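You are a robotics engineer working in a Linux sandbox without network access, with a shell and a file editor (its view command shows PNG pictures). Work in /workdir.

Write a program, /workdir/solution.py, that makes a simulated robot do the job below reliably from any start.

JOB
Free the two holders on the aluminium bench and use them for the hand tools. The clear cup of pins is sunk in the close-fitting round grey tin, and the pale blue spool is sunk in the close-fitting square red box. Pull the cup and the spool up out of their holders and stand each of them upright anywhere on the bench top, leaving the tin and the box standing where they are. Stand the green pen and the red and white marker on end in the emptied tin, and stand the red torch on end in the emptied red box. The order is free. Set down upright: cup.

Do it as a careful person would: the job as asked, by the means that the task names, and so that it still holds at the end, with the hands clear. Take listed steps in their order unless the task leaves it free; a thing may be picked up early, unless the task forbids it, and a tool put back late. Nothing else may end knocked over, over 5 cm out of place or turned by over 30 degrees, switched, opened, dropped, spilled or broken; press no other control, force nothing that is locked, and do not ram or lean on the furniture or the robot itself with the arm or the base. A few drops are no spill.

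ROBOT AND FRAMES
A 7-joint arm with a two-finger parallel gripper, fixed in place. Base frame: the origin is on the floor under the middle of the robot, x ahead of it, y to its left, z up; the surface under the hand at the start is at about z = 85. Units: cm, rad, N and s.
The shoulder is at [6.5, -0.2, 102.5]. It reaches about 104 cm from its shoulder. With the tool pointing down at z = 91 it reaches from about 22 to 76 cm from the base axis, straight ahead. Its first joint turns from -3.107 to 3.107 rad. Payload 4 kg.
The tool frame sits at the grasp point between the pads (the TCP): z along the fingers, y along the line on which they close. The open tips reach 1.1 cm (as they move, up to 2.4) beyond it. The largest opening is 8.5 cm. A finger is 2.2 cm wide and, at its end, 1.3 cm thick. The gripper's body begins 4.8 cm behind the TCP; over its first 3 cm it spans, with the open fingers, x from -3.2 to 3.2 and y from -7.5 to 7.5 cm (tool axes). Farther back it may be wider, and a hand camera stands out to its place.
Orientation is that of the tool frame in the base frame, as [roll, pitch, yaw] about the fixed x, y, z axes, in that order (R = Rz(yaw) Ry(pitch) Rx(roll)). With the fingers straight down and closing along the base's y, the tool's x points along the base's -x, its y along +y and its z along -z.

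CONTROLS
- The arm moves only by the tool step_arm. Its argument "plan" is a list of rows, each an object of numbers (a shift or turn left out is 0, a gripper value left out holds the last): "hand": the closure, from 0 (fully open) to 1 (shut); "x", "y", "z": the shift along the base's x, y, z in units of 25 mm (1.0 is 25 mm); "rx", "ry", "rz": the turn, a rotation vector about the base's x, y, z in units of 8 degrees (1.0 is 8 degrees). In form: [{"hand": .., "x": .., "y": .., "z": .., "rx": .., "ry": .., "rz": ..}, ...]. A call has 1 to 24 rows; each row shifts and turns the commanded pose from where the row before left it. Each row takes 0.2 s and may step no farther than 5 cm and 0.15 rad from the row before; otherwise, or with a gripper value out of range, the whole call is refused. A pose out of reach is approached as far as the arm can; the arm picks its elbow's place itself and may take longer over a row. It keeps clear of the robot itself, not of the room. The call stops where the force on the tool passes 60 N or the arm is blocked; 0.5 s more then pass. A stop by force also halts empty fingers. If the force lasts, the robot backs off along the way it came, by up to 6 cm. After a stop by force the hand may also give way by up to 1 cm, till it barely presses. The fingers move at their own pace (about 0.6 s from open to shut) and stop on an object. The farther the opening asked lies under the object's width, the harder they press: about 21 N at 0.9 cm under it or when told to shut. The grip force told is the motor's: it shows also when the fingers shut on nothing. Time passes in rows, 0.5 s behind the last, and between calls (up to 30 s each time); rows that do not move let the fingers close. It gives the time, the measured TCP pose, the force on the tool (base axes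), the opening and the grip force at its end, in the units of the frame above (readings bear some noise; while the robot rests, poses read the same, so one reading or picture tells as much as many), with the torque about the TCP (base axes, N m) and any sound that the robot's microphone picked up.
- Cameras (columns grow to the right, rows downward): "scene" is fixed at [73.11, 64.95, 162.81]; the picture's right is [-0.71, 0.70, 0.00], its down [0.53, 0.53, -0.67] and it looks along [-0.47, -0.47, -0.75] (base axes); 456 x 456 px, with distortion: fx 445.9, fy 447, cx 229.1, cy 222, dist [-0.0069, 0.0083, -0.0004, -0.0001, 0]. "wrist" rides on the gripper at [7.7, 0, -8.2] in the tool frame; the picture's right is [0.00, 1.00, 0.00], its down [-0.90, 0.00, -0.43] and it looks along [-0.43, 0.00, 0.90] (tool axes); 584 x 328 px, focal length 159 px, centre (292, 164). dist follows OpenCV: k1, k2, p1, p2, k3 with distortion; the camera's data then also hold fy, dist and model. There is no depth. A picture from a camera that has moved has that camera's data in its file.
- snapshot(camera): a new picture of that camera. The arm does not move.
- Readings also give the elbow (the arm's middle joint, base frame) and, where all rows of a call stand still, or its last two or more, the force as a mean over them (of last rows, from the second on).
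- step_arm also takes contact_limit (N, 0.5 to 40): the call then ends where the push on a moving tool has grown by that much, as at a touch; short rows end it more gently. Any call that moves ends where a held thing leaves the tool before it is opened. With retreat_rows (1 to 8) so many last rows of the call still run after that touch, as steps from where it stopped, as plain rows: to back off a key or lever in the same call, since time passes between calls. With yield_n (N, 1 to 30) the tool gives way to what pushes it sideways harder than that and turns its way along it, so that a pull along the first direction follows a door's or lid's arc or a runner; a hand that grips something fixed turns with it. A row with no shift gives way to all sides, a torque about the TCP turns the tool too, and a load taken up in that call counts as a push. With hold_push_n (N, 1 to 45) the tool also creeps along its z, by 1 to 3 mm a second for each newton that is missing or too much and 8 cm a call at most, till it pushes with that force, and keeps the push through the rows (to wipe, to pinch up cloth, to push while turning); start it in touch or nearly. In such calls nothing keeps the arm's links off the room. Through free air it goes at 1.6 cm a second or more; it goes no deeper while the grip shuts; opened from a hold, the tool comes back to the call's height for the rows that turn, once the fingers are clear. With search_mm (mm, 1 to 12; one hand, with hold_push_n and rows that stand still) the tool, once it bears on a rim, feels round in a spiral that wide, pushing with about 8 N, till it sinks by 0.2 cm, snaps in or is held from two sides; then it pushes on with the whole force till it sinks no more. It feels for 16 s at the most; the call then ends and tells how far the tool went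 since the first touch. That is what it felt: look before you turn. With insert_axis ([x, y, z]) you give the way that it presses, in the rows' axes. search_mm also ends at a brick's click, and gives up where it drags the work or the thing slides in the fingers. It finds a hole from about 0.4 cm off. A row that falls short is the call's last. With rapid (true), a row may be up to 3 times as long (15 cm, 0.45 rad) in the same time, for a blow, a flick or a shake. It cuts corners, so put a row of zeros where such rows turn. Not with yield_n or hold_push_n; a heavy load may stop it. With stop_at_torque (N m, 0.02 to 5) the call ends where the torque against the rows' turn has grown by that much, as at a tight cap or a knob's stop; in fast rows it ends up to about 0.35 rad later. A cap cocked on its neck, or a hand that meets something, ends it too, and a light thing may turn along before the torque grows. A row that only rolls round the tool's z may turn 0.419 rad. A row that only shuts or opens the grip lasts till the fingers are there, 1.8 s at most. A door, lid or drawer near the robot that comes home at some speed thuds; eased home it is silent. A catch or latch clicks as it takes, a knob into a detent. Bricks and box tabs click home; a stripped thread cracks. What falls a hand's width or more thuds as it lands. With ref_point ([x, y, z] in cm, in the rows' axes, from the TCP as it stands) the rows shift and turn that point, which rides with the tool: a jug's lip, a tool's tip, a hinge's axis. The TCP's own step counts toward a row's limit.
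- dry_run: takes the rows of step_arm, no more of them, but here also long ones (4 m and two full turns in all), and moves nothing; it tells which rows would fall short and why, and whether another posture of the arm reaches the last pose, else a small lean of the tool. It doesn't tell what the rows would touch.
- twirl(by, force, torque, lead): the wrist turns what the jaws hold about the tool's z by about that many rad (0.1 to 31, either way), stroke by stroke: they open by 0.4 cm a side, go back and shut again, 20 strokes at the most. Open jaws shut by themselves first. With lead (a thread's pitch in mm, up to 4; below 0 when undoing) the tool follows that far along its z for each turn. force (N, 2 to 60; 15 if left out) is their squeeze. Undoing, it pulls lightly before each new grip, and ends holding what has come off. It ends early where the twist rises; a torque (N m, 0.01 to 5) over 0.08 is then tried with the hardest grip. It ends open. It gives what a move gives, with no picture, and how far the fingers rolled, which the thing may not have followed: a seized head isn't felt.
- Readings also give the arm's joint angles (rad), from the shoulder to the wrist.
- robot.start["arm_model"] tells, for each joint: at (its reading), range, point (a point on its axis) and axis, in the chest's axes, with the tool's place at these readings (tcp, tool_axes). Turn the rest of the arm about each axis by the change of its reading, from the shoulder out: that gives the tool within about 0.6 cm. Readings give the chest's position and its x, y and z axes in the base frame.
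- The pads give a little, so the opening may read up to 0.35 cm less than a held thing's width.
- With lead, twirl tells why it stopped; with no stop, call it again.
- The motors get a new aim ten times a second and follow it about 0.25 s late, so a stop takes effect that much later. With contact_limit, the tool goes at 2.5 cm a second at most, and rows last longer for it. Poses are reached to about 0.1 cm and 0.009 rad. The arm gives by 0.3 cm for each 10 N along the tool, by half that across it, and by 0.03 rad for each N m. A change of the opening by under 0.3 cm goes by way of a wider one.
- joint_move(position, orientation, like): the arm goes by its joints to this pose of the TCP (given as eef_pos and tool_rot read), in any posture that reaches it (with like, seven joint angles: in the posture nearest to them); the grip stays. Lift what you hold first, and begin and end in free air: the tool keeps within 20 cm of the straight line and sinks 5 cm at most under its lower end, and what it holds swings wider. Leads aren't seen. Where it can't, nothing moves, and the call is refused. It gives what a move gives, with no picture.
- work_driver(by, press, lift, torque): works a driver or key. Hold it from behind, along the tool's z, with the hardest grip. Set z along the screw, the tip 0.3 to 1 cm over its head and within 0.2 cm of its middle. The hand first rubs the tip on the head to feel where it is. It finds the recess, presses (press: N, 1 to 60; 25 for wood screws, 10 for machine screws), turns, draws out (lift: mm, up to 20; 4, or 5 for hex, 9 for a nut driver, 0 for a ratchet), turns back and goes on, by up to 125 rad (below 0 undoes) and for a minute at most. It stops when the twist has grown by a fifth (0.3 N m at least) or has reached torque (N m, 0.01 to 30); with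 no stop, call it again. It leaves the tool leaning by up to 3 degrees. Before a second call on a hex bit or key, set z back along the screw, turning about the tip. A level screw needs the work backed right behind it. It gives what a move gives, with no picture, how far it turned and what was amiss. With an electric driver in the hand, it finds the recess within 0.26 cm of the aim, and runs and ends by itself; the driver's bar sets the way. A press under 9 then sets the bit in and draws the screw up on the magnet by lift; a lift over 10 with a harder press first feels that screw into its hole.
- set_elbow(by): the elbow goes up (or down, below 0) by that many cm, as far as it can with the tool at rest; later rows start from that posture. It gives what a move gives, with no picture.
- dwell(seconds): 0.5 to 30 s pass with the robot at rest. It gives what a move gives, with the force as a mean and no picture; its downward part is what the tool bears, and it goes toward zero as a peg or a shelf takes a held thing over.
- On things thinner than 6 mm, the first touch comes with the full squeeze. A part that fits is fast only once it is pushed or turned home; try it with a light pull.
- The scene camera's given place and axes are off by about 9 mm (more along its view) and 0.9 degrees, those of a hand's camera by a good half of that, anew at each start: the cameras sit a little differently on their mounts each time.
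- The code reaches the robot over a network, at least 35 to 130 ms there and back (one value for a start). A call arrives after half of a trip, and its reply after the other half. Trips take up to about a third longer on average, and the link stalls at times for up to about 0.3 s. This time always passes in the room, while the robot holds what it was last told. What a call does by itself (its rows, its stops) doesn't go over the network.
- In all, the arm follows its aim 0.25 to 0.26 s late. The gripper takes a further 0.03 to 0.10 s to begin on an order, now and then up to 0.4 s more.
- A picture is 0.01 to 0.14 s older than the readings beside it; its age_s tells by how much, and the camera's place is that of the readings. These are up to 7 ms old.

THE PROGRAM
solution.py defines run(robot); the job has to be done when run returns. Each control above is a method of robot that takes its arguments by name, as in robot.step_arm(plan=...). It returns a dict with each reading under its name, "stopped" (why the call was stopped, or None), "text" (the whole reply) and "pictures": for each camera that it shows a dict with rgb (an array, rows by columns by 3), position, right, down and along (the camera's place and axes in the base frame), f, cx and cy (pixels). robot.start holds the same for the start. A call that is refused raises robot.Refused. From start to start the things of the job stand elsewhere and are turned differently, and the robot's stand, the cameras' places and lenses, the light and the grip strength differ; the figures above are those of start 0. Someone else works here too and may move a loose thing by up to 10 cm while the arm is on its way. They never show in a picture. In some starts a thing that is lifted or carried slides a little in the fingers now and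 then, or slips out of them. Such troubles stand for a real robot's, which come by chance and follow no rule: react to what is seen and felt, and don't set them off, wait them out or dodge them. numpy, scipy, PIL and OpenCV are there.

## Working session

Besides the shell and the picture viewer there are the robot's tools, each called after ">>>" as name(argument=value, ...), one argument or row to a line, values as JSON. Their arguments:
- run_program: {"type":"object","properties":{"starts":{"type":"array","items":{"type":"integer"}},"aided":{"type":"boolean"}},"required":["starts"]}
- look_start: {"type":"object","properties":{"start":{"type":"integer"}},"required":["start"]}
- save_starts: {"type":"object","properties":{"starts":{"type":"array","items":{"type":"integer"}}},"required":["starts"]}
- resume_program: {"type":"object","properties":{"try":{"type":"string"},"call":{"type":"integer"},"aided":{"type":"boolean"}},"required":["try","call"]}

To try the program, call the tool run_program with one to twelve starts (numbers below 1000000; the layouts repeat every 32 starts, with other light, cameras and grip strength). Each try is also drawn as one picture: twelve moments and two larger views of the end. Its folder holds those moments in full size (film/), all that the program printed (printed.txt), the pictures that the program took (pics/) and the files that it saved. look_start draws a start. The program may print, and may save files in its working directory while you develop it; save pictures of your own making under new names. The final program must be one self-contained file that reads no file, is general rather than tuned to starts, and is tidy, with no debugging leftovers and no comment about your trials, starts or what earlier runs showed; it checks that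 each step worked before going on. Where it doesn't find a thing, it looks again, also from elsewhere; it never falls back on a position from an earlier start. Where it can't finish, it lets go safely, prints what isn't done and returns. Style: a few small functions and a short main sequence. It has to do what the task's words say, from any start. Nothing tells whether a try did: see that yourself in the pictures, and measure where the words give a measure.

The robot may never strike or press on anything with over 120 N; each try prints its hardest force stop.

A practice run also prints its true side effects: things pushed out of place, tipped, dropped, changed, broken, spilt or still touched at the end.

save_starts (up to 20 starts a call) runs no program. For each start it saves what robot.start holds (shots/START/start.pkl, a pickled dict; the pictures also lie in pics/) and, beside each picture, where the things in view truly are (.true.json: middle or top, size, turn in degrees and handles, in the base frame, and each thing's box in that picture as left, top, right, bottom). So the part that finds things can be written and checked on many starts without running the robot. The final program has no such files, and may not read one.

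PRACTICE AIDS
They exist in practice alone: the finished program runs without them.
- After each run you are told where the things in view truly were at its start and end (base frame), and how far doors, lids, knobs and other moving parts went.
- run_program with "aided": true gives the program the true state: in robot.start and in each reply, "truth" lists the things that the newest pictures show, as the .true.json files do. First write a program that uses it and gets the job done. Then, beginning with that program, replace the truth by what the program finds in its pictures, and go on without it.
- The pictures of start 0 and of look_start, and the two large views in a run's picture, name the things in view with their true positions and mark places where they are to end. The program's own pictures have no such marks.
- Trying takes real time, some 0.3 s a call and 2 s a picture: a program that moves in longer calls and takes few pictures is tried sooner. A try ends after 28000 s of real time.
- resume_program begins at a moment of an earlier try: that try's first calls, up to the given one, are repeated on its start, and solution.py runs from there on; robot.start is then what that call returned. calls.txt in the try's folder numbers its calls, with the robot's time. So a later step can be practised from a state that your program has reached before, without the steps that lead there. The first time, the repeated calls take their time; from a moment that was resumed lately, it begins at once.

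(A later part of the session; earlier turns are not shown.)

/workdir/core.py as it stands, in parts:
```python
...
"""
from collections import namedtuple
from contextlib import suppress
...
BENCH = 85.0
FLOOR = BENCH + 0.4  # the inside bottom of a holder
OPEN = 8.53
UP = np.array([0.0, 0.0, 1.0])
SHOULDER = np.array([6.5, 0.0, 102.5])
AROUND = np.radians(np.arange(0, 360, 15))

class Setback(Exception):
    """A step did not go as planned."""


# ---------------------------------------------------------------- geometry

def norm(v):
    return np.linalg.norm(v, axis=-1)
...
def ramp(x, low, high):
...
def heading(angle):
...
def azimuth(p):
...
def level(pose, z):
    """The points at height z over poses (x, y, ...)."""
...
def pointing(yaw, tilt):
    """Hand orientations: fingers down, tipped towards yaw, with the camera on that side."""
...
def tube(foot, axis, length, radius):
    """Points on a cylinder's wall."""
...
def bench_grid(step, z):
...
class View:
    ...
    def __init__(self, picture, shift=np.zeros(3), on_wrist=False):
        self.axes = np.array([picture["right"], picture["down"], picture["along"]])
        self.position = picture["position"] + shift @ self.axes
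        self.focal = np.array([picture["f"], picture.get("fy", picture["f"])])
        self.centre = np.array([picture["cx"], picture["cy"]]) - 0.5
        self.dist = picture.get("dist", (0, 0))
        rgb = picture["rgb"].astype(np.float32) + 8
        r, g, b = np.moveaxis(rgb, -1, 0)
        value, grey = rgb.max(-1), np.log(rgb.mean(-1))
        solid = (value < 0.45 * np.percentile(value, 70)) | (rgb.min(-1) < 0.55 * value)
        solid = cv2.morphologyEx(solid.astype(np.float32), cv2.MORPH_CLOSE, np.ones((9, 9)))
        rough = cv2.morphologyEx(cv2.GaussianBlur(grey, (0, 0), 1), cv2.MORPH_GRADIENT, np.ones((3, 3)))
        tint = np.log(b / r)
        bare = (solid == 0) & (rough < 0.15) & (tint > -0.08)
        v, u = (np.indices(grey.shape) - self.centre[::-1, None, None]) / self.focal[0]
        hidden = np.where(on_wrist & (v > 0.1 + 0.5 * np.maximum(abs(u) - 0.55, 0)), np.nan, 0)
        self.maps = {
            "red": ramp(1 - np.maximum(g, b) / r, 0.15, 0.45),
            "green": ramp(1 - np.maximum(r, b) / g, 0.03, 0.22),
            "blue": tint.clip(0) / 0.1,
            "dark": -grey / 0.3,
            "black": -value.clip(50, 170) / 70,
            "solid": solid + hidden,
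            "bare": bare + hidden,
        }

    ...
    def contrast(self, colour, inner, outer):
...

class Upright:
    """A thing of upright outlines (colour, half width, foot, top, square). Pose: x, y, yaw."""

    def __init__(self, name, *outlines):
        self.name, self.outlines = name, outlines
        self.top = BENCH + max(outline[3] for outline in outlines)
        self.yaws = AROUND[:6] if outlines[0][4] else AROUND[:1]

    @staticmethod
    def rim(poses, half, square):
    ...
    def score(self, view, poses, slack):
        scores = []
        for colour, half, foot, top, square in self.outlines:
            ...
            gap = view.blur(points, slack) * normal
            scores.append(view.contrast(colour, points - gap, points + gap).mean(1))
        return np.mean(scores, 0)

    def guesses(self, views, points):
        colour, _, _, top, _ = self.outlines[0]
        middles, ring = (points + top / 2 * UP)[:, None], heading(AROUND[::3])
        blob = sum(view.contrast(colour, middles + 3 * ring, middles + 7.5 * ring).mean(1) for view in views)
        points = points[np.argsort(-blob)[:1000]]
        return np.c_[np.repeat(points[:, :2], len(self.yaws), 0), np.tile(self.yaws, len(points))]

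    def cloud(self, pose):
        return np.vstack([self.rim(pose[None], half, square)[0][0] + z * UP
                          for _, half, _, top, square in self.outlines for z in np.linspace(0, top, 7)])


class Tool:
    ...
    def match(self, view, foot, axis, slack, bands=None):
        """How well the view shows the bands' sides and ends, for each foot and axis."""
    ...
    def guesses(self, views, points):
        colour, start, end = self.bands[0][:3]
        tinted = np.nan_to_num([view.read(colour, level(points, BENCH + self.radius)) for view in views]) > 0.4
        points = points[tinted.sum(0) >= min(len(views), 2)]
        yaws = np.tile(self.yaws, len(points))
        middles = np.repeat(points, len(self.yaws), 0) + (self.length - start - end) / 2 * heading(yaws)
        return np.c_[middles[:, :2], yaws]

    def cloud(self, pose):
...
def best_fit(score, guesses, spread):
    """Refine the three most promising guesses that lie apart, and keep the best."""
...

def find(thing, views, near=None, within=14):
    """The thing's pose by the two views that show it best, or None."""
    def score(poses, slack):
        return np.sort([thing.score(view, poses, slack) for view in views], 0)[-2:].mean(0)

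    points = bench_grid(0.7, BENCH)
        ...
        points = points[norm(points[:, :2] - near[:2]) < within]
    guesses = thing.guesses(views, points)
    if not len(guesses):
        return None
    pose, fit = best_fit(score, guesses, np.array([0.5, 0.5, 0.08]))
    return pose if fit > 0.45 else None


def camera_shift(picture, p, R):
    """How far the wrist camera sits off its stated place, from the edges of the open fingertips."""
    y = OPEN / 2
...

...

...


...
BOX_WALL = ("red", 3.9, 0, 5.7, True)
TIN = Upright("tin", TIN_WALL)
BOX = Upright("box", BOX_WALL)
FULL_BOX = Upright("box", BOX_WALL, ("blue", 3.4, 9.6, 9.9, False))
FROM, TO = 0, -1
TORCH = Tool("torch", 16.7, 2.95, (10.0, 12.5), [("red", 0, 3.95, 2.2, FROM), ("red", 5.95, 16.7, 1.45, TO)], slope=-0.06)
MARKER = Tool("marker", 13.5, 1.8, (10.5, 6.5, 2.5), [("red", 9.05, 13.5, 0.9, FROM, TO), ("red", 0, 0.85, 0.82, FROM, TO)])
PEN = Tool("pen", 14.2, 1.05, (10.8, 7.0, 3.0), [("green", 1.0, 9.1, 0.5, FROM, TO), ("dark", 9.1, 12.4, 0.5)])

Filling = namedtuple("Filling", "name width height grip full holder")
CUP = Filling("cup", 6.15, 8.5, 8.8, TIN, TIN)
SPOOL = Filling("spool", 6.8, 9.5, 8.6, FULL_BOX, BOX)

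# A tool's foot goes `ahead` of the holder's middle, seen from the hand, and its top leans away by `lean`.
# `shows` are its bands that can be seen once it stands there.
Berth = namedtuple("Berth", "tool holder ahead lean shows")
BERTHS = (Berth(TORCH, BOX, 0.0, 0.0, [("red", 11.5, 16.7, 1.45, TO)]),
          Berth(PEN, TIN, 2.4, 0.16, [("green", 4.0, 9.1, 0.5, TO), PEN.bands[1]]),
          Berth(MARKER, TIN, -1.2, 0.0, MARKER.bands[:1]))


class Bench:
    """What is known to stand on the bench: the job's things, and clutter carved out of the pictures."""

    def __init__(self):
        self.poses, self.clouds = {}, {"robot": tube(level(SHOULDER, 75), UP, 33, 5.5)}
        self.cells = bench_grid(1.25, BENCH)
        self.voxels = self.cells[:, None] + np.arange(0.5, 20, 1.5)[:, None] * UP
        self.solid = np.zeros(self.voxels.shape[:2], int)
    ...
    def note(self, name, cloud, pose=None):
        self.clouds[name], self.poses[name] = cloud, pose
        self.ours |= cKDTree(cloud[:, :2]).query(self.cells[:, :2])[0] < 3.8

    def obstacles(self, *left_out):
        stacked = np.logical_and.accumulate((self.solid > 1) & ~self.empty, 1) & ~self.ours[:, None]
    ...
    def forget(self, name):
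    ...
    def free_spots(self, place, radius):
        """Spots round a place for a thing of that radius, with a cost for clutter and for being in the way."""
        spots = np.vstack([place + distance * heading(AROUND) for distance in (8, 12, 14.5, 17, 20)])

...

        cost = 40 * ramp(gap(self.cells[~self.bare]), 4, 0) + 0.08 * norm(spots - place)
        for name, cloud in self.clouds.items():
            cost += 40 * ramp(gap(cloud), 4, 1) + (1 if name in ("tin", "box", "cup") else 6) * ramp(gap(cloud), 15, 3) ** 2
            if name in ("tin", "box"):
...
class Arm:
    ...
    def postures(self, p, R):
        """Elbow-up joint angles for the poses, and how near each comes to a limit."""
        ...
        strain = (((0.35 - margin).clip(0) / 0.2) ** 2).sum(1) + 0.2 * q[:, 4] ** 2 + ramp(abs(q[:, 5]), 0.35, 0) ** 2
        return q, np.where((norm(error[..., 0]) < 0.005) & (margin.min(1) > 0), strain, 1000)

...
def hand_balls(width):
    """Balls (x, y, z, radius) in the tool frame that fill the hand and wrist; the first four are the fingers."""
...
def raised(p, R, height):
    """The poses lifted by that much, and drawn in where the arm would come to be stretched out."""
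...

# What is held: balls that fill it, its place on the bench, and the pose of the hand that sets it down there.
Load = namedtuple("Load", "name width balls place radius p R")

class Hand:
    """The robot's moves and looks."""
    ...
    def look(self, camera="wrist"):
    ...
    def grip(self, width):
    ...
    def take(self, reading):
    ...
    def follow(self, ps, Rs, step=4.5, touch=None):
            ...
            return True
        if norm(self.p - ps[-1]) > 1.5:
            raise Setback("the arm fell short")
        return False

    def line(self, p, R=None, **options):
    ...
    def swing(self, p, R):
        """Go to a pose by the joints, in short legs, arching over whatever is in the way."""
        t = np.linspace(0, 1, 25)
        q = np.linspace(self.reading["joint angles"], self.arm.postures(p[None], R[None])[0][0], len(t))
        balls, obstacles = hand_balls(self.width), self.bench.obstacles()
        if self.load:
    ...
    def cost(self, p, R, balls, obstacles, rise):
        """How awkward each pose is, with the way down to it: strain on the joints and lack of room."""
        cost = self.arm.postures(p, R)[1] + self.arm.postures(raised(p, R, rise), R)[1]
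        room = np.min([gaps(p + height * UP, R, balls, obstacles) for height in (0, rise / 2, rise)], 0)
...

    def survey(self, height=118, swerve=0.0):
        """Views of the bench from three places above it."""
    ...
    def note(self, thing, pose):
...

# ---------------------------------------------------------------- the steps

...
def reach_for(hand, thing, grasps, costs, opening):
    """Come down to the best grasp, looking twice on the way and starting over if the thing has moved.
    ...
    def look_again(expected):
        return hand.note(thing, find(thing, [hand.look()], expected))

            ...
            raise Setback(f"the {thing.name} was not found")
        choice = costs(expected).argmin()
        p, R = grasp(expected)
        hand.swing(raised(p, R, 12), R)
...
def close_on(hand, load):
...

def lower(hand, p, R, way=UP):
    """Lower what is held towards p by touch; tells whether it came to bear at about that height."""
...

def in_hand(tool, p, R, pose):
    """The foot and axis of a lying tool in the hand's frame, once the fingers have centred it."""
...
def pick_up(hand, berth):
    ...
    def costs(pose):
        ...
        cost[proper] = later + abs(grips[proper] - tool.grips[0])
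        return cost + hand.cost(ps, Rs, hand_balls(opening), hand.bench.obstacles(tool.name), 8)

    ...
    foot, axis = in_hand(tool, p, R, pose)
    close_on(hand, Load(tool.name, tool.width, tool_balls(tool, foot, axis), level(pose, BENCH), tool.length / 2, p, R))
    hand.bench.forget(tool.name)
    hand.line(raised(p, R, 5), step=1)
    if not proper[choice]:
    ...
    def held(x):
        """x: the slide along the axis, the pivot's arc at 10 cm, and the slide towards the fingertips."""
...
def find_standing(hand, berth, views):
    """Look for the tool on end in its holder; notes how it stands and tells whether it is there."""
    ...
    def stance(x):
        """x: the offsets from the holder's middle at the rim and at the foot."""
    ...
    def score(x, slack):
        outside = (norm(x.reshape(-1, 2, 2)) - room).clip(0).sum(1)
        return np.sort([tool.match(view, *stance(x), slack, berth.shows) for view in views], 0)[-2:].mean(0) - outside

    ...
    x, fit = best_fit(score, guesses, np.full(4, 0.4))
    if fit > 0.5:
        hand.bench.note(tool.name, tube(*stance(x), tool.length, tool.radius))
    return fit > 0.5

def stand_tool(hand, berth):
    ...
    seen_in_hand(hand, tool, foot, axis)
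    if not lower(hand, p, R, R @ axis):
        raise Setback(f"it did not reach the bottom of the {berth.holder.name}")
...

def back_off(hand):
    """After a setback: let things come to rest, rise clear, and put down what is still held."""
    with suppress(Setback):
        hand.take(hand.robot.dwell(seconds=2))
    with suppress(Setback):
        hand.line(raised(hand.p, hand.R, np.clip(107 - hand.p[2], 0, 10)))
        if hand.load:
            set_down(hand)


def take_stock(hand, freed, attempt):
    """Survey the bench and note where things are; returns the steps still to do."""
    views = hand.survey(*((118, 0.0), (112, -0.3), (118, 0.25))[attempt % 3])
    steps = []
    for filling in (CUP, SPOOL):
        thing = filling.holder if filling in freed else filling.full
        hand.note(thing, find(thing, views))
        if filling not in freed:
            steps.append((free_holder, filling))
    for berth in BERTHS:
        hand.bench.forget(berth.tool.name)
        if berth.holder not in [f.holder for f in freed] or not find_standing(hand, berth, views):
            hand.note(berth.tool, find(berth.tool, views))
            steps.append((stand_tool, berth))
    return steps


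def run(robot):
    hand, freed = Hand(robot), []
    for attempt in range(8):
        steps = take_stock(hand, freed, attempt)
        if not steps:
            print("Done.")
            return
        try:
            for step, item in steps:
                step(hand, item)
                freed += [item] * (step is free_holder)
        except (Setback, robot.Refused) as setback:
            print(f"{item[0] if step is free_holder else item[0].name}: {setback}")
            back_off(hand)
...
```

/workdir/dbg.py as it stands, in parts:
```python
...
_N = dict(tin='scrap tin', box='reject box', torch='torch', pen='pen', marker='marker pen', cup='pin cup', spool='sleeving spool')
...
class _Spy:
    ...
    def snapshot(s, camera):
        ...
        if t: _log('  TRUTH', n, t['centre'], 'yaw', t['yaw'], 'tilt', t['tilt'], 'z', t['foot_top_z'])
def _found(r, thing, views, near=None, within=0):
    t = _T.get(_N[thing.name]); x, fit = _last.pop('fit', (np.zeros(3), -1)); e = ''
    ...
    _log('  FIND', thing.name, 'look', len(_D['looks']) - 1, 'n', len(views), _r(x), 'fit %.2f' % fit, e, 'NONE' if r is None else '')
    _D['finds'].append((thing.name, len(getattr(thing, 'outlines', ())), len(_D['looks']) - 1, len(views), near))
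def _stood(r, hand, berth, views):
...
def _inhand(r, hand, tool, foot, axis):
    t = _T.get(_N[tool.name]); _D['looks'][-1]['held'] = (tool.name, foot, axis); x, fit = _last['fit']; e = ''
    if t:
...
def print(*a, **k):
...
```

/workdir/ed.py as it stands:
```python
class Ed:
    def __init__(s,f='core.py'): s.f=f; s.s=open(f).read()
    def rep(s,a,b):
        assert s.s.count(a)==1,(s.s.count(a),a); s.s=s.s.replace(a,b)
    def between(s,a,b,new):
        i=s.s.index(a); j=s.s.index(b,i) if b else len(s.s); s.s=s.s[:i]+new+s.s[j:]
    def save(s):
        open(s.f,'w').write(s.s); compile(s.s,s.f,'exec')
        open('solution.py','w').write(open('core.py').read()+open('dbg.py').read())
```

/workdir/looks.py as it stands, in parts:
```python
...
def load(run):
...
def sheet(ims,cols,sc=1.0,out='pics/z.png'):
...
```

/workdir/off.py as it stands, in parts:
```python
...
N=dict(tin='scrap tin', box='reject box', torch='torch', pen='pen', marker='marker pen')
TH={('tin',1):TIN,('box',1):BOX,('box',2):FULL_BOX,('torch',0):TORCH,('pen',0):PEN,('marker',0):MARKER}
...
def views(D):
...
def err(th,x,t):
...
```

```bash
cd /workdir && cp core.py core_v1.py && python - <<'EOF'
from ed import Ed
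e=Ed()
e.rep('''            "blue": tint.clip(0) / 0.1,''','''            "blue": (b * b / r).clip(150, 400) / 50,''')
e.rep('''            scores.append(view.contrast(colour, points - gap, points + gap).mean(1))
        return np.mean(scores, 0)
''','''            edge = np.sort(view.contrast(colour, points - gap, points + gap), 1)
            scores.append((edge.mean(1) + edge[:, 12:].mean(1)) / 2)  # a part may be hidden
        return np.mean(scores, 0)
''')
e.between('''    def guesses(self, views, points):
        colour, _, _, top, _''','''    def cloud(self, pose):
        return np.vstack([self.rim''','''    def guesses(self, views, points):
        colour, _, _, top, _ = self.outlines[0]
        points = blobs(views, colour, points + top / 2 * UP, 3, 7.5, 1000)
        return np.c_[np.repeat(points[:, :2], len(self.yaws), 0), np.tile(self.yaws, len(points))]

''')
e.between('''        colour, start, end = self.bands[0][:3]''','''        yaws = np.tile(self.yaws, len(points))
        middles''','''        colour, start, end, radius = self.bands[0][:4]
        points = blobs(views, colour, points + self.radius * UP, 0, radius + 1.5, 400)
''')
e.rep('''class Upright:''','''def best_two(scores):
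    """Scores from several views as one, by the two that show the thing best."""
    scores = np.sort(scores, 0)[-2:]
    return 0.35 * scores[0] + 0.65 * scores[-1]


def blobs(views, colour, points, inner, outer, count):
    """The points where the colour is strongest on an inner ring against an outer one."""
    ring = heading(AROUND[::3])
    strength = [view.contrast(colour, points[:, None] + inner * ring, points[:, None] + outer * ring).mean(1) for view in views]
    return points[np.argsort(-best_two(strength))[:count]]


class Upright:''')
e.rep('''    """The thing's pose by the two views that show it best, or None."""
    def score(poses, slack):
        return np.sort([thing.score(view, poses, slack) for view in views], 0)[-2:].mean(0)
''','''    """The thing's pose, or None."""
    def score(poses, slack):
        return best_two([thing.score(view, poses, slack) for view in views])
''')
e.rep('''    guesses = thing.guesses(views, points)
    if not len(guesses):
        return None
    pose, fit = best_fit(score, guesses, np.array([0.5, 0.5, 0.08]))''','''    pose, fit = best_fit(score, thing.guesses(views, points), np.array([0.5, 0.5, 0.08]))''')
e.rep('''np.sort([tool.match(view, *stance(x), slack, berth.shows) for view in views], 0)[-2:].mean(0) - outside''','''best_two([tool.match(view, *stance(x), slack, berth.shows) for view in views]) - outside''')
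e.save()
EOF
cat > ev.py <<'EOF'
# replay finds: true score / error and best false score
import sys,glob,time,pickle
from off import *
from multiprocessing import Pool
def one(d):
    D=looks.load(d); V=views(D); out=[]; seen={}
    for name,no,k,n,near in D['finds']:
        th=TH[name,no]; t=D['looks'][k]['truth'].get(N[name])
        if t is None or (isinstance(th,Tool) and t['foot_top_z'][1]>90) : continue
        if only and name not in only: continue
        key=(name,no,n>1); seen[key]=seen.get(key,0)+1
        if seen[key]>(2 if n>1 else 4): continue
        vs=V[k-n+1:k+1]; sc=lambda p,s: best_two([th.score(v,p,s) for v in vs])
        pts=bench_grid(0.7,BENCH)
        if near is not None: pts=pts[norm(pts[:,:2]-near[:2])<14]
        t0=time.process_time()
        x,f=best_fit(sc,th.guesses(vs,pts),np.array([.5,.5,.08])); t1=time.process_time()-t0
        far=pts[norm(pts[:,:2]-t['centre'][:2])>(11 if isinstance(th,Tool) else 7)]
        g=th.guesses(vs,far); g=g[norm(g[:,:2]-t['centre'][:2])>7]
        xf,ff=best_fit(sc,g,np.array([.5,.5,.08])) if len(g) else (x*0,0)
        if norm(xf[:2]-t['centre'][:2])<3: ff=0
        out.append((name+str(no),n>1,d,k,f,err(th,x,t),ff,xf,t1))
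    return out
only=sys.argv[2:] 
if __name__=='__main__':
    ds=sum([sorted(glob.glob('runs/%03d_*'%int(r))) for r in sys.argv[1].split(',')],[])
    R=sum(Pool(2).map(one,ds,1),[]); pickle.dump(R,open('ev.pkl','wb'))
    for key in sorted({r[:2] for r in R}):
        rs=[r for r in R if r[:2]==key]; good=[r for r in rs if norm(r[5][:2])<1.5 and abs(r[5][2])<20]
        E=np.array([r[5] for r in good]); F=np.array([r[4] for r in good]); FF=np.array([r[6] for r in rs])
        print(key,len(good),'/',len(rs),'fit',np.percentile(F,[0,10,50]).round(2),'false',np.percentile(FF,[50,90,100]).round(2),'err',np.percentile(norm(E[:,:2]),[50,90,100]).round(2),'yaw',np.percentile(abs(E[:,2]),[50,100]).round(0),'cpu %.1f'%np.mean([r[8] for r in rs]))
        for r in rs:
            if not any(r is g for g in good) or r[4]<0.45 or r[6]>0.45: print('    ',r[2][5:],r[3],'fit %.2f'%r[4],r[5].round(1),'false %.2f'%r[6],r[7].round(1))
EOF
export OMP_NUM_THREADS=1; time python ev.py 13
```

```text
('box1', False) 7 / 7 fit [0.53 0.55 0.69] false [0.34 0.4  0.45] err [0.32 0.42 0.46] yaw [0. 4.] cpu 0.4
('box1', True) 12 / 12 fit [0.67 0.7  0.76] false [0.31 0.4  0.41] err [0.39 0.61 0.62] yaw [1. 4.] cpu 1.7
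('box2', False) 19 / 21 fit [0.33 0.58 0.7 ] false [0.21 0.26 0.42] err [0.14 0.28 0.42] yaw [1. 3.] cpu 0.8
     013_start23 29 fit 0.24 [ -1.9 -10.2 -31.3] false 0.24 [69.4 33.4  0.3]
     013_start8 11 fit 0.39 [ 0.2  9.6 -1.6] false 0.39 [68.1 42.2  0.8]
     013_start8 12 fit 0.33 [ 0.2 -0.1 -0.8] false 0.42 [68.8 42.5  0.5]
('box2', True) 19 / 19 fit [0.36 0.6  0.76] false [0.26 0.32 0.37] err [0.45 0.68 0.77] yaw [2. 6.] cpu 3.0
     013_start23 8 fit 0.36 [0.1 0.6 0.9] false 0.24 [57.9 20.7  0.2]
('marker0', False) 20 / 20 fit [0.5  0.59 0.76] false [0.27 0.28 0.3 ] err [0.22 0.35 0.37] yaw [1. 2.] cpu 0.6
('marker0', True) 20 / 20 fit [0.52 0.61 0.71] false [0.37 0.48 0.6 ] err [0.7  1.   1.15] yaw [1. 2.] cpu 2.5
     013_start12 2 fit 0.74 [-0.2  0.1  0.5] false 0.60 [74.3 -4.9  5.5]
     013_start4 2 fit 0.73 [ 0.2  0.2 -1.5] false 0.48 [64.2 17.8  5.5]
     013_start5 2 fit 0.67 [-0.4 -0.1  0.7] false 0.49 [66.2 18.   5.6]
('pen0', False) 16 / 16 fit [0.57 0.59 0.67] false [0.32 0.32 0.32] err [0.21 0.51 0.58] yaw [0. 1.] cpu 0.9
('pen0', True) 20 / 20 fit [0.47 0.54 0.68] false [0.36 0.4  0.46] err [0.48 0.69 1.  ] yaw [1. 5.] cpu 3.0
     013_start18 2 fit 0.71 [-0.2  0.2 -0.8] false 0.46 [-0.2 79.   5.1]
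('tin1', False) 38 / 38 fit [0.45 0.81 0.93] false [0.52 0.69 0.73] err [0.2  0.3  0.44] yaw [0. 0.] cpu 0.2
     013_start12 3 fit 0.82 [-0.1  0.   0. ] false 0.60 [71.1 23.7 -0.1]
     013_start12 4 fit 0.82 [-0. -0.  0.] false 0.65 [71.8 23.   0.1]
     013_start12 5 fit 0.97 [-0.1  0.2  0. ] false 0.70 [68.7 24.4  0. ]
     013_start18 3 fit 0.95 [-0.1 -0.2  0. ] false 0.69 [61.6 32.8  0. ]
     013_start18 4 fit 0.91 [-0.  -0.1  0. ] false 0.62 [62.4 32.1  0.1]
     013_start18 5 fit 1.00 [-0.2 -0.1  0. ] false 0.59 [62.9 39.3  0.1]
     013_start22 3 fit 1.00 [-0.1 -0.2  0. ] false 0.49 [49.9 35.7  0. ]
     013_start22 4 fit 0.93 [-0.2 -0.1  0. ] false 0.58 [49.4 35.9  0. ]
     013_start22 8 fit 1.00 [-0.2 -0.1  0. ] false 0.48 [49.8 36.2 -0. ]
     013_start22 9 fit 0.96 [ 0.  -0.2  0. ] false 0.56 [49.7 35.8 -0. ]
     013_start23 3 fit 1.00 [0.2 0.2 0. ] false 0.53 [69.4 44.8 -0.1]
     013_start28 3 fit 0.95 [ 0.1 -0.3  0. ] false 0.48 [57.7 36.8  0. ]
     013_start3 3 fit 0.94 [0.2 0.  0. ] false 0.56 [49.3 38.6 -0. ]
     013_start3 4 fit 0.86 [0.1 0.2 0. ] false 0.68 [50.4 37.5  0. ]
     013_start3 5 fit 0.92 [0.2 0.3 0. ] false 0.55 [46.2 41.8 -0. ]
     013_start4 4 fit 0.98 [-0.1 -0.1  0. ] false 0.52 [60.8 20.3  0. ]
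     013_start5 3 fit 0.92 [-0.2  0.   0. ] false 0.53 [63.7 24.   0. ]
     013_start5 5 fit 0.94 [-0.  0.  0.] false 0.65 [53.4 13.6 -0. ]
     013_start6 3 fit 0.98 [0.2 0.  0. ] false 0.46 [51.2 19.6  0. ]
     013_start6 4 fit 0.98 [ 0.1 -0.   0. ] false 0.48 [54.2 20.7 -0.1]
     013_start7 3 fit 0.97 [0.2 0.1 0. ] false 0.51 [54.7 32.3 -0. ]
     013_start7 4 fit 0.89 [-0. -0.  0.] false 0.71 [55.7 30.7 -0. ]
     013_start7 8 fit 0.89 [0.2 0.1 0. ] false 0.47 [56.1 30.4  0. ]
     013_start7 9 fit 0.85 [-0.1 -0.1  0. ] false 0.58 [55.9 30.2  0. ]
     013_start8 3 fit 0.88 [ 0. -0.  0.] false 0.59 [64.7 36.5 -0.1]
     013_start8 4 fit 0.90 [0.  0.1 0. ] false 0.73 [65.6 35.2  0.1]
     013_start8 5 fit 0.88 [0.  0.4 0. ] false 0.58 [63.5 38.8 -0. ]
     013_start9 5 fit 0.45 [ 0.4 -0.1  0. ] false 0.18 [29.3 32.5 -0. ]
('tin1', True) 24 / 24 fit [0.88 0.93 0.99] false [0.7  0.78 0.8 ] err [0.29 0.47 0.5 ] yaw [0. 0.] cpu 1.1
     013_start12 2 fit 0.98 [-0.2  0.2  0. ] false 0.77 [17.6 68.5 -0. ]
     013_start12 8 fit 0.97 [-0.2  0.2  0. ] false 0.61 [73.5 21.  -0.1]
     013_start18 2 fit 1.00 [0.1 0.1 0. ] false 0.77 [10.3 68.8 -0.1]
     013_start18 8 fit 0.98 [-0.1  0.1  0. ] false 0.61 [65.3 28.7 -0. ]
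     013_start22 2 fit 1.00 [0.3 0.  0. ] false 0.74 [14.6 65.3 -0.1]
     013_start22 7 fit 0.99 [ 0.5 -0.1  0. ] false 0.65 [52.8 33.  -0. ]
     013_start23 2 fit 0.93 [-0.3  0.4  0. ] false 0.70 [10.2 76.4 -0.1]
     013_start23 8 fit 0.88 [-0.   0.4  0. ] false 0.50 [47.7 -7.2 -0.1]
     013_start28 2 fit 1.00 [ 0.2 -0.   0. ] false 0.74 [13.8 72.6  0. ]
     013_start28 26 fit 0.95 [0.1 0.  0. ] false 0.66 [60.4 33.3 -0.1]
     013_start3 2 fit 1.00 [ 0.4 -0.2  0. ] false 0.65 [11.  68.7 -0. ]
     013_start3 8 fit 0.90 [ 0.4 -0.1  0. ] false 0.64 [50.2 32.3 -0. ]
     013_start4 2 fit 1.00 [ 0.1 -0.1  0. ] false 0.71 [11.2 61.4 -0. ]
     013_start4 26 fit 0.97 [-0.  -0.2  0. ] false 0.70 [63.  21.8 -0.1]
     013_start5 2 fit 0.99 [-0.2 -0.   0. ] false 0.78 [10.6 68.9  0. ]
     013_start5 26 fit 0.98 [-0.2 -0.   0. ] false 0.63 [65.1 22.5  0.1]
     013_start6 2 fit 1.00 [-0.2  0.2  0. ] false 0.78 [10.5 69.1  0. ]
     013_start6 26 fit 0.96 [-0.2  0.5  0. ] false 0.71 [56.3 22.4 -0.1]
     013_start7 2 fit 0.99 [ 0.2 -0.1  0. ] false 0.78 [14.4 64.4 -0. ]
     013_start7 7 fit 0.99 [ 0.1 -0.1  0. ] false 0.61 [56.4 26.3 -0.1]
     013_start8 2 fit 0.99 [-0.1  0.3  0. ] false 0.75 [10.7 69.4 -0. ]
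     013_start8 10 fit 1.00 [0.1 0.3 0. ] false 0.72 [67.  33.4  0. ]
     013_start9 2 fit 0.99 [0.2 0.4 0. ] false 0.80 [10.6 69.4 -0. ]
     013_start9 16 fit 1.00 [0.1 0.4 0. ] false 0.68 [58.7 29.  -0. ]
('torch0', False) 14 / 14 fit [0.82 0.86 0.93] false [0.51 0.56 0.56] err [0.21 0.3  0.35] yaw [1. 2.] cpu 1.1
     013_start18 15 fit 0.89 [-0.  -0.1  0.2] false 0.46 [48.5  8.6  2.3]
     013_start18 16 fit 0.82 [-0.2  0.2 -0.2] false 0.53 [48.5  8.5  2.3]
     013_start28 9 fit 0.95 [ 0.2 -0.3  0.9] false 0.51 [26.5 24.5  1.8]
     013_start28 10 fit 0.97 [ 0.2 -0.3  0.9] false 0.54 [27.1 22.3  1.8]
     013_start4 9 fit 0.93 [ 0.1 -0.1  0.9] false 0.50 [55.1  4.4  5.8]
     013_start4 10 fit 0.99 [ 0.1 -0.2  0.8] false 0.56 [55.8  3.9  5.8]
     013_start5 10 fit 0.89 [-0.1  0.1  1.4] false 0.47 [ 70.5 -10.5   3.6]
     013_start6 9 fit 0.98 [-0.1  0.3  1.1] false 0.51 [52.8 14.5  3.1]
     013_start6 10 fit 0.93 [-0.1  0.2  1.3] false 0.55 [54.3 14.5  3.1]
     013_start7 14 fit 0.92 [ 0.3 -0.   1. ] false 0.47 [24.3 13.2  0.2]
     013_start7 15 fit 0.96 [ 0.2 -0.   1.6] false 0.51 [24.1 13.   0.3]
     013_start9 9 fit 0.87 [-0.1  0.1  0.6] false 0.51 [56.1 -6.   0.1]
     013_start9 10 fit 0.96 [-0.1  0.1  0.4] false 0.56 [55.8 -6.1  0.2]
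('torch0', True) 19 / 19 fit [0.55 0.56 0.65] false [0.3  0.32 0.35] err [0.43 0.67 1.01] yaw [1. 2.] cpu 3.4
real	6m35.121s
user	11m7.284s
sys	0m57.758s
```

```bash
cd /workdir && python looks.py 2 1 runs/013_start12:0,1,2 runs/013_start18:2; grep "TRUTH torch" runs/013_start12/log.txt | tail -1
```

```text
  TRUTH torch [71.9, -4.0, 87.2] yaw 141.0 tilt 0 z [85.0, 89.4]
```

View /workdir/pics/z.png

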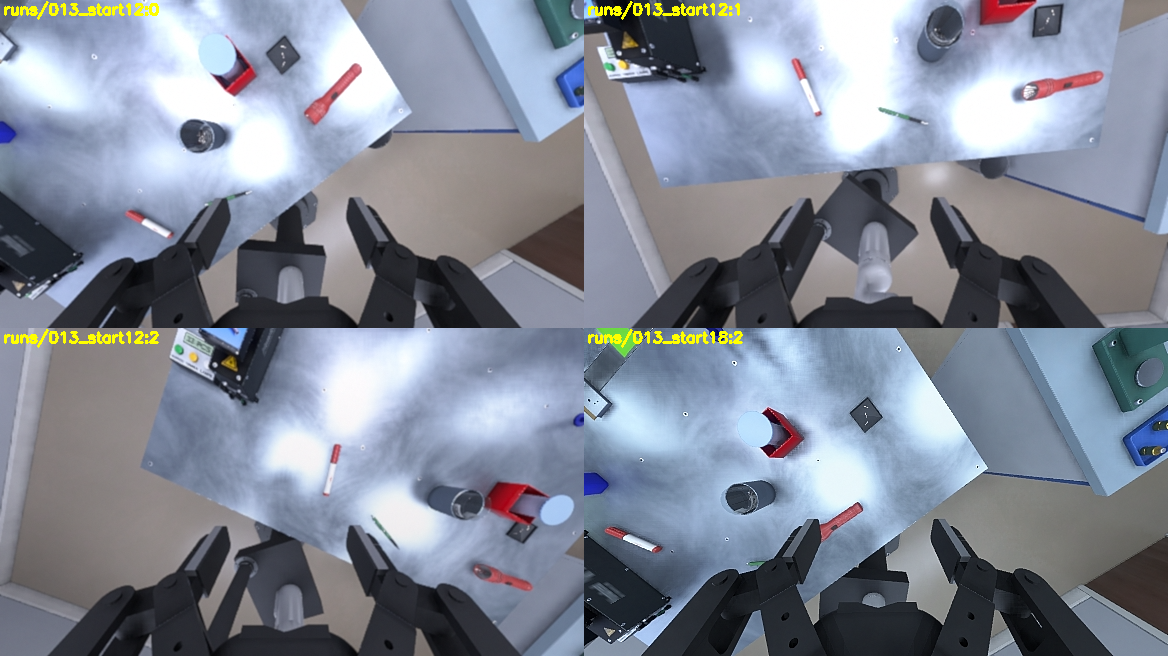

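```bash
cd /workdir && python - <<'EOF'
from ed import Ed
e=Ed()
e.rep('from collections import namedtuple','from collections import Counter, namedtuple')
e.rep('''    """A step did not go as planned."""
''','''    """A step did not go as planned."""


class OutOfReach(Setback):
    """The arm cannot get to a pose."""
''')
# upright: share of hidden outline and threshold
e.rep('''    def __init__(self, name, *outlines):
        self.name, self.outlines = name, outlines
''','''    def __init__(self, name, *outlines, hidden=0):
        self.name, self.outlines, self.hidden = name, outlines, hidden
''')
e.rep('''(edge.mean(1) + edge[:, 12:].mean(1)) / 2)  # a part may be hidden''','''(edge.mean(1) + edge[:, int(32 * self.hidden):].mean(1)) / 2)''')
e.rep('''    """A thing of upright outlines (colour, half width, foot, top, square). Pose: x, y, yaw."""''','''    """A thing of upright outlines (colour, half width, foot, top, square), of which a share may be hidden.

    Its pose is x, y and yaw.
    """''')
e.rep('''BOX = Upright("box", BOX_WALL)
FULL_BOX = Upright("box", BOX_WALL, ("blue", 3.4, 9.6, 9.9, False))''','''BOX = Upright("box", BOX_WALL, hidden=0.4)
FULL_BOX = Upright("box", BOX_WALL, ("blue", 3.4, 9.6, 9.9, False), hidden=0.4)''')
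e.between('def find(thing','def camera_shift','''def find(thing, views, points):
    """The thing's pose, sought round these points of the bench, or None."""
    def score(poses, slack):
        return best_two([thing.score(view, poses, slack) for view in views])

    pose, fit = best_fit(score, thing.guesses(views, points), np.array([0.5, 0.5, 0.08]))
    return pose if fit > 0.45 else None


''')
e.between('Filling = namedtuple','class Bench','''Filling = namedtuple("Filling", "name width height grip full holder")
FILLINGS = (Filling("cup", 6.15, 8.5, 8.8, TIN, TIN), Filling("spool", 6.8, 9.5, 8.6, FULL_BOX, BOX))

# A tool's foot goes `ahead` of the holder's middle, seen from the hand, and its top leans away by `lean`.
# `shows` are its bands that can be seen once it stands there.
Berth = namedtuple("Berth", "name tool holder ahead lean shows")
BERTHS = (Berth("torch", TORCH, BOX, 0.0, 0.0, [("red", 11.5, 16.7, 1.45, TO)]),
          Berth("pen", PEN, TIN, 2.4, 0.16, [("green", 4.0, 9.1, 0.5, TO), PEN.bands[1]]),
          Berth("marker", MARKER, TIN, -1.2, 0.0, MARKER.bands[:1]))


''')
e.rep('''        self.cells = bench_grid(1.25, BENCH)
''','''        self.emptied = set()
        self.cells = bench_grid(1.25, BENCH)
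''')
e.rep('''    def obstacles(self, *left_out):''','''    def locate(self, thing, views, near=None, within=14):
        """Look for the thing where no other stands, and note it; returns its pose or None."""
        points = bench_grid(0.7, BENCH)
        if near is not None:
            points = points[norm(points[:, :2] - near[:2]) < within]
        others = np.vstack([cloud for name, cloud in self.clouds.items() if name != thing.name and name in self.poses] or [UP])
        pose = find(thing, views, points[cKDTree(others[:, :2]).query(points[:, :2])[0] > 1.2])
        if pose is not None:
            self.note(thing.name, thing.cloud(pose), pose)
        return pose

    def obstacles(self, *left_out):''')
e.rep('''        self.clouds[name], self.poses[name] = cloud, pose
''','''        self.clouds[name] = cloud
        if pose is not None:
            self.poses[name] = pose
''')
e.rep('''for distance in (8, 12, 14.5, 17, 20)])''','''for distance in (8, 12, 14.5, 17, 20, 24)])''')
e.rep('''0.08 * norm(spots - place)
''','''0.08 * norm(spots - place)
        cost += 4 * ramp(abs(norm(spots[:, :2] - SHOULDER[:2]) - 48), 10, 22)
''')
e.rep('''        if norm(self.p - ps[-1]) > 1.5:
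            raise Setback("the arm fell short")''','''        if norm(self.p - ps[-1]) > 1.5:
            raise OutOfReach("the arm fell short")''')
e.rep('''        t = np.linspace(0, 1, 25)
        q = np.linspace(self.reading["joint angles"], self.arm.postures(p[None], R[None])[0][0], len(t))
''','''        (goal,), (strain,) = self.arm.postures(p[None], R[None])
        if strain >= NEVER:
            raise OutOfReach("it is out of reach")
        t = np.linspace(0, 1, 25)
        q = np.linspace(self.reading["joint angles"], goal, len(t))
''')
e.rep('''                raise Setback("the arm fell short")

    def cost''','''                raise OutOfReach("the arm fell short")

    def cost''')
e.rep('strain, 1000)','strain, NEVER)')
e.rep('''AROUND = np''','''NEVER = 1000  # the cost of a pose that cannot be taken
AROUND = np''')
e.rep('self.arm.postures(raised(p, R, rise), R)[1]','self.arm.postures(p + rise * UP, R)[1]')
e.between('    def survey(self','# ---------------------------------------------------------------- the steps','''    def survey(self, height, swerve):
        """Views of the bench from five places above it."""
        stations = [(1.3, 48), (1.0, 31), (0.7, 52), (0.4, 31), (0.1, 48)]
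        views = []
        self.grip(OPEN)
        for yaw, distance in stations[::1 if azimuth(self.p) > 0.7 else -1]:
            with suppress(OutOfReach):
                self.swing(level(SHOULDER + distance * heading(yaw + swerve), height), pointing(yaw + swerve, 0.25))
            views.append(self.look())
        return views


''')
e.rep('''        return hand.note(thing, find(thing, [hand.look()], expected))''','''        return hand.bench.locate(thing, [hand.look()], expected)''')
e.rep('''        choice = costs(expected).argmin()
''','''        cost = costs(expected)
        choice = cost.argmin()
        if cost[choice] > 60:
            raise Setback(f"there is no way to get at the {thing.name}")
''')
e.between('def lower(','def in_hand','''def lower(hand, p, R, slack, way=UP):
    """Lower what is held towards p by touch; tells whether it came to bear between 3 cm above and `slack` below it."""
    return not hand.line(p + 3 * way, R, step=0.4, touch=3) and hand.line(p - slack * way, R, step=0.2, touch=3)


def set_down(hand):
    """Put what is held on a bare spot of the bench, the same way up as it was, and rise clear of it."""
    load, bench = hand.load, hand.bench
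    spots, cost = bench.free_spots(load.place, load.radius)
    turns = Rotation.from_rotvec(np.outer(azimuth(spots) - azimuth(load.place), UP)).as_matrix()
    ps, Rs = spots + turns @ (load.p - load.place), turns @ load.R
    cost += hand.cost(ps, Rs, hand_balls(min(load.width + 2.5, OPEN)), bench.obstacles(), 8)
    for _ in range(4):
        best = cost.argmin()
        cost[norm(spots - spots[best]) < 8] += 100
        with suppress(OutOfReach):
            hand.swing(ps[best] + 8 * UP, Rs[best])
            if lower(hand, ps[best], Rs[best], 2.5):
                break
            hand.line(ps[best] + 8 * UP)
    else:
        hand.line(level(hand.p, BENCH), step=0.2, touch=3)
    hand.grip(load.width + 2.5)
    if load.height:
        bench.note(load.name, tube(spots[best], UP, load.height, load.radius))
    hand.line(hand.p + 5 * UP, step=1.5)
    hand.line(raised(hand.p, hand.R, 6))


def free_holder(hand, filling):
    """Pull the cup or the spool out of its holder and stand it on the bench."""
    holder, radius = filling.holder, filling.width / 2
    rise = holder.top - FLOOR + 3
    yaws, tilts = (a.ravel() for a in np.meshgrid(AROUND, np.radians([0, 10, 20, 30, 40, 50])))
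    Rs = pointing(yaws, tilts)
    Rs, tilts = np.concatenate([Rs, Rs * [-1, -1, 1]]), np.tile(tilts, 2)

    def grasps(pose):
        return np.tile(level(pose, FLOOR + filling.grip), (len(Rs), 1)), Rs

    def costs(pose):
        return hand.cost(*grasps(pose), hand_balls(OPEN), hand.bench.obstacles(holder.name), rise) + 8 * tilts

    pose, _ = reach_for(hand, filling.full, grasps, costs, OPEN)
    place, p, R = level(pose, BENCH), hand.p - (FLOOR - BENCH) * UP, hand.R
    balls = np.array([[*((place + radius * UP - p) @ R), radius]])
    close_on(hand, Load(filling.name, filling.width, balls, place, radius, filling.height, p, R))
    hand.line(hand.p + rise * UP, step=0.8)
    hand.bench.emptied.add(holder)
    hand.bench.note(holder.name, holder.cloud(pose), pose)
    set_down(hand)
    hand.bench.locate(holder, [hand.look()], pose, 3)


''')
e.rep('''# What is held: balls that fill it, its place on the bench, and the pose of the hand that sets it down there.
Load = namedtuple("Load", "name width balls place radius p R")''','''# What is held: balls that fill it, its place and size on the bench, and the pose of the hand that sets it down there.
Load = namedtuple("Load", "name width balls place radius height p R")''')
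e.rep('tool.length / 2, p, R))','tool.length / 2, 0, p, R))')
e.rep('hand.bench.obstacles(tool.name), 8)','hand.bench.obstacles(tool.name), 5)')
e.rep('hand.line(raised(p, R, 5), step=1)','hand.line(p + 5 * UP, step=1)')
e.rep('lower(hand, p, R, R @ axis)','lower(hand, p, R, 1.2, R @ axis)')
e.rep('''    if fit > 0.5:
        hand.bench.note(tool.name, tube(*stance(x), tool.length, tool.radius))
    return fit > 0.5''','''    if fit > 0.45:
        hand.bench.note(tool.name, tube(*stance(x), tool.length, tool.radius))
    return fit > 0.45''')
e.between('def back_off',None,'''def back_off(hand):
    """After a setback: let things come to rest, rise clear, and put down what is still held."""
    with suppress(Setback):
        hand.take(hand.robot.dwell(seconds=2))
    with suppress(Setback):
        hand.line(raised(hand.p, hand.R, np.clip(107 - hand.p[2], 0, 10)))
    with suppress(Setback):
        if hand.load:
            set_down(hand)


def take_stock(hand, variant):
    """Survey the bench and note where things are; returns the jobs still to do."""
    bench = hand.bench
    views = hand.survey(*((118, 0.0), (112, -0.2), (115, 0.2))[variant % 3])
    for berth in BERTHS:
        bench.forget(berth.name)
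    for filling in FILLINGS[::-1]:
        bench.locate(filling.holder if filling.holder in bench.emptied else filling.full, views)
    left = [filling for filling in FILLINGS if filling.name not in bench.clouds]
    for berth in BERTHS:
        if berth.holder not in bench.emptied or not find_standing(hand, berth, views):
            bench.locate(berth.tool, views)
            left.append(berth)
    return left


def next_job(hand, left, tries):
    """The first job whose holder is ready for it; one that keeps failing goes last and is given up in the end."""
    ready = [job for job in left if (job in BERTHS) == (job.holder in hand.bench.emptied) and tries[job.name] < 8]
    return min(ready, key=lambda job: tries[job.name] // 4, default=None)


def run(robot):
    hand, tries = Hand(robot), Counter()
    left = take_stock(hand, 0)
    while job := next_job(hand, left, tries):
        tries[job.name] += 1
        try:
            (stand_tool if job in BERTHS else free_holder)(hand, job)
            left.remove(job)
            if left:
                continue
        except (Setback, robot.Refused) as setback:
            print(f"{job.name}: {setback}")
            back_off(hand)
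        left = take_stock(hand, sum(tries.values()))
    print(f"Not put in place: {', '.join(job.name for job in left)}." if left else "Done.")
''')
e.save()
d=Ed('dbg.py')
d.rep('def _found(r, thing, views, near=None, within=0):','def _found(r, thing, views, points):')
d.rep("len(views), near))","len(views), None if len(points) > 3000 else points.mean(0)))")
d.rep("    t = _T.get(_N[tool.name]); _D['looks'][-1]['held']","    if _T and abs((hand.R @ axis)[2]) > 0.8: hand.robot.snapshot(camera='scene'); _D['looks'][-2]['held'] = (tool.name, foot, axis)\n    t = _T.get(_N[tool.name]); _D['looks'][-1]['held']")
d.save()
EOF
cat > plan.py <<'EOF'
# planning only, with true poses
from core import *
import core, json, glob, pickle, sys
from multiprocessing import Pool
N=dict(tin='scrap tin', box='reject box', torch='torch', pen='pen', marker='marker pen')
class Stop(Exception): pass
def one(i):
    T={}
    for f in glob.glob('shots/%d/pics/*.true.json'%i):
        t=json.load(open(f))
        for x in (t if isinstance(t,list) else t['things']): T[x['name']]=x
    class Rb: start=pickle.load(open('shots/%d/start.pkl'%i,'rb'))
    h=Hand(Rb); out=[]
    for th in (TIN,FULL_BOX,TORCH,PEN,MARKER):
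        t=T[N[th.name]]; pose=np.r_[t['centre'][:2],np.radians(t['yaw']+180*(th is TORCH))]; h.bench.note(th.name,th.cloud(pose),pose)
    def rf(hand,thing,grasps,costs,opening):
        pose=hand.bench.poses[thing.name]; c=costs(pose); k=c.argmin(); p,R=[o[k] for o in grasps(pose)]
        hov=hand.arm.postures(raised(p,R,12)[None],R[None])[1][0]
        out.append('%s r%.0f c%.1f t%.0f%s'%(thing.name,norm(pose[:2]-SHOULDER[:2]),c[k],np.degrees(np.arccos(-R[2,2])),' HOVER' if hov>999 else '')); raise Stop
    core.reach_for=rf
    for f,js in((free_holder,FILLINGS),(pick_up,BERTHS)):
        for j in js:
            try: f(h,j)
            except Stop: pass
            if f is free_holder: h.bench.note(j.holder.name,j.holder.cloud(h.bench.poses[j.holder.name]))
    return '%2d '%i+' | '.join(out)
if __name__=='__main__':
    for l in Pool(2).map(one,range(32)): print(l)
EOF
export OMP_NUM_THREADS=1; time python plan.py
```

```text
 0 tin r46 c0.0 t0 | box r53 c0.0 t0 | torch r50 c33.9 t20 | pen r40 c17.9 t20 | marker r48 c14.2 t30
 1 tin r36 c0.0 t0 | box r47 c0.0 t0 | torch r26 c35.6 t0 | pen r39 c17.9 t30 | marker r60 c14.8 t10
 2 tin r46 c0.0 t0 | box r53 c0.0 t0 | torch r28 c34.7 t10 | pen r47 c17.8 t30 | marker r71 c24.1 t0
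 3 tin r51 c0.0 t0 | box r58 c0.0 t0 | torch r36 c34.1 t10 | pen r50 c17.9 t20 | marker r40 c14.5 t10
 4 tin r50 c0.0 t0 | box r62 c0.0 t0 | torch r55 c33.6 t30 | pen r45 c18.0 t20 | marker r70 c14.3 t20
 5 tin r52 c0.0 t0 | box r63 c0.0 t0 | torch r59 c33.5 t0 | pen r48 c17.9 t30 | marker r66 c18.3 t0
 6 tin r45 c0.0 t0 | box r55 c0.0 t0 | torch r43 c34.6 t0 | pen r34 c17.8 t30 | marker r66 c14.2 t30
 7 tin r50 c0.0 t0 | box r59 c0.0 t0 | torch r29 c35.3 t0 | pen r50 c18.0 t20 | marker r69 c14.3 t20
 8 tin r60 c0.0 t0 | box r70 c1.6 t10 | torch r58 c34.1 t20 | pen r54 c17.6 t10 | marker r42 c14.5 t10
 9 tin r50 c0.0 t0 | box r59 c0.0 t0 | torch r56 c33.8 t30 | pen r36 c17.8 t30 | marker r72 c24.2 t15
10 tin r40 c0.0 t0 | box r51 c0.0 t0 | torch r38 c33.8 t30 | pen r35 c18.0 t10 | marker r58 c14.3 t20
11 tin r45 c0.0 t0 | box r55 c0.0 t0 | torch r37 c33.8 t30 | pen r26 c18.2 t0 | marker r64 c14.8 t0
12 tin r59 c0.0 t0 | box r71 c2.8 t20 | torch r66 c33.4 t0 | pen r41 c17.7 t20 | marker r50 c14.5 t20
13 tin r52 c0.0 t0 | box r64 c0.4 t0 | torch r56 c33.4 t10 | pen r31 c17.8 t30 | marker r67 c24.2 t0
14 tin r41 c0.0 t0 | box r52 c0.0 t0 | torch r50 c33.8 t30 | pen r36 c17.8 t30 | marker r28 c15.7 t0
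15 tin r46 c0.0 t0 | box r55 c0.0 t0 | torch r49 c33.8 t30 | pen r45 c18.0 t20 | marker r57 c14.4 t20
16 tin r47 c0.0 t0 | box r59 c0.0 t0 | torch r53 c33.9 t30 | pen r46 c17.9 t20 | marker r62 c14.9 t0
17 tin r49 c0.0 t0 | box r58 c0.0 t0 | torch r37 c34.1 t10 | pen r56 c18.0 t10 | marker r54 c14.3 t20
18 tin r56 c0.0 t0 | box r66 c1.4 t10 | torch r40 c33.4 t10 | pen r40 c18.0 t20 | marker r76 c24.2 t15
19 tin r50 c0.0 t0 | box r59 c0.0 t0 | torch r46 c33.7 t30 | pen r32 c18.2 t0 | marker r51 c14.4 t20
20 tin r45 c0.0 t0 | box r54 c0.0 t0 | torch r35 c33.8 t30 | pen r47 c18.0 t10 | marker r61 c14.9 t0
21 tin r56 c0.0 t0 | box r67 c1.4 t10 | torch r40 c33.4 t10 | pen r39 c17.7 t20 | marker r47 c14.3 t20
22 tin r51 c0.0 t0 | box r58 c0.0 t0 | torch r54 c33.9 t30 | pen r54 c17.9 t20 | marker r58 c14.4 t20
23 tin r69 c1.6 t10 | box r77 c4.2 t30 | torch r55 c33.4 t10 | pen r49 c17.7 t0 | marker r70 c13.9 t10
24 tin r45 c0.0 t0 | box r54 c0.0 t0 | torch r25 c37.0 t0 | pen r61 c17.9 t30 | marker r42 c14.4 t10
25 tin r37 c0.0 t0 | box r47 c0.0 t0 | torch r39 c33.7 t30 | pen r30 c17.8 t30 | marker r38 c14.2 t30
26 tin r55 c0.0 t0 | box r66 c1.4 t10 | torch r32 c33.4 t10 | pen r46 c17.9 t20 | marker r66 c14.9 t0
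27 tin r55 c0.0 t0 | box r65 c1.4 t0 | torch r57 c33.4 t20 | pen r31 c17.8 t30 | marker r62 c14.3 t30
28 tin r56 c0.0 t0 | box r64 c0.1 t0 | torch r35 c33.5 t0 | pen r54 c17.9 t30 | marker r75 c14.3 t30
29 tin r49 c0.0 t0 | box r60 c0.0 t0 | torch r47 c33.6 t20 | pen r34 c17.8 t30 | marker r71 c24.2 t15
30 tin r51 c0.0 t0 | box r62 c0.0 t0 | torch r33 c37.7 t20 | pen r47 c17.9 t20 | marker r50 c14.3 t20
31 tin r41 c0.0 t0 | box r51 c0.0 t0 | torch r34 c34.5 t10 | pen r25 c18.1 t10 | marker r36 c14.1 t30
real	1m3.459s
user	2m3.691s
sys	0m0.225s
```

```bash
cd /workdir && for s in 4 5 6 8 9 28; do grep -m1 -B1 "TRUTH cup" runs/013_start$s/log.txt | head -1 | cut -c1-40; done; python - <<'EOF'
from crop import *
ims=[]
for s,ks in [(4,(5,24,25)),(5,(5,24,25)),(6,(5,24,25)),(8,(5,9,10)),(9,(5,15,16)),(28,(5,25,26))]:
    D=looks.load('runs/013_start%d'%s)
    ims.append(D['looks'][5]['pic']['rgb'][20:260,172:412])
for s in (4,5,6,9,28,18):
    D=looks.load('runs/013_start%d'%s)
    ims.append(D['looks'][8 if s!=18 else 11]['pic']['rgb'][20:260,172:412])
looks.sheet(ims,6)
EOF
```

```text
  FIND tin look 5 n 1 [48.3, 27.2, -0.1]
  FIND tin look 5 n 1 [50.5, 27.2, -0.0]
  FIND tin look 5 n 1 [41.8, 27.4, 0.0] 
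  FIND tin look 5 n 1 [52.4, 38.7, -0.1]
  FIND tin look 5 n 1 [42.8, 35.3, -0.1]
  FIND tin look 5 n 1 [43.6, 41.4, -0.0]
```

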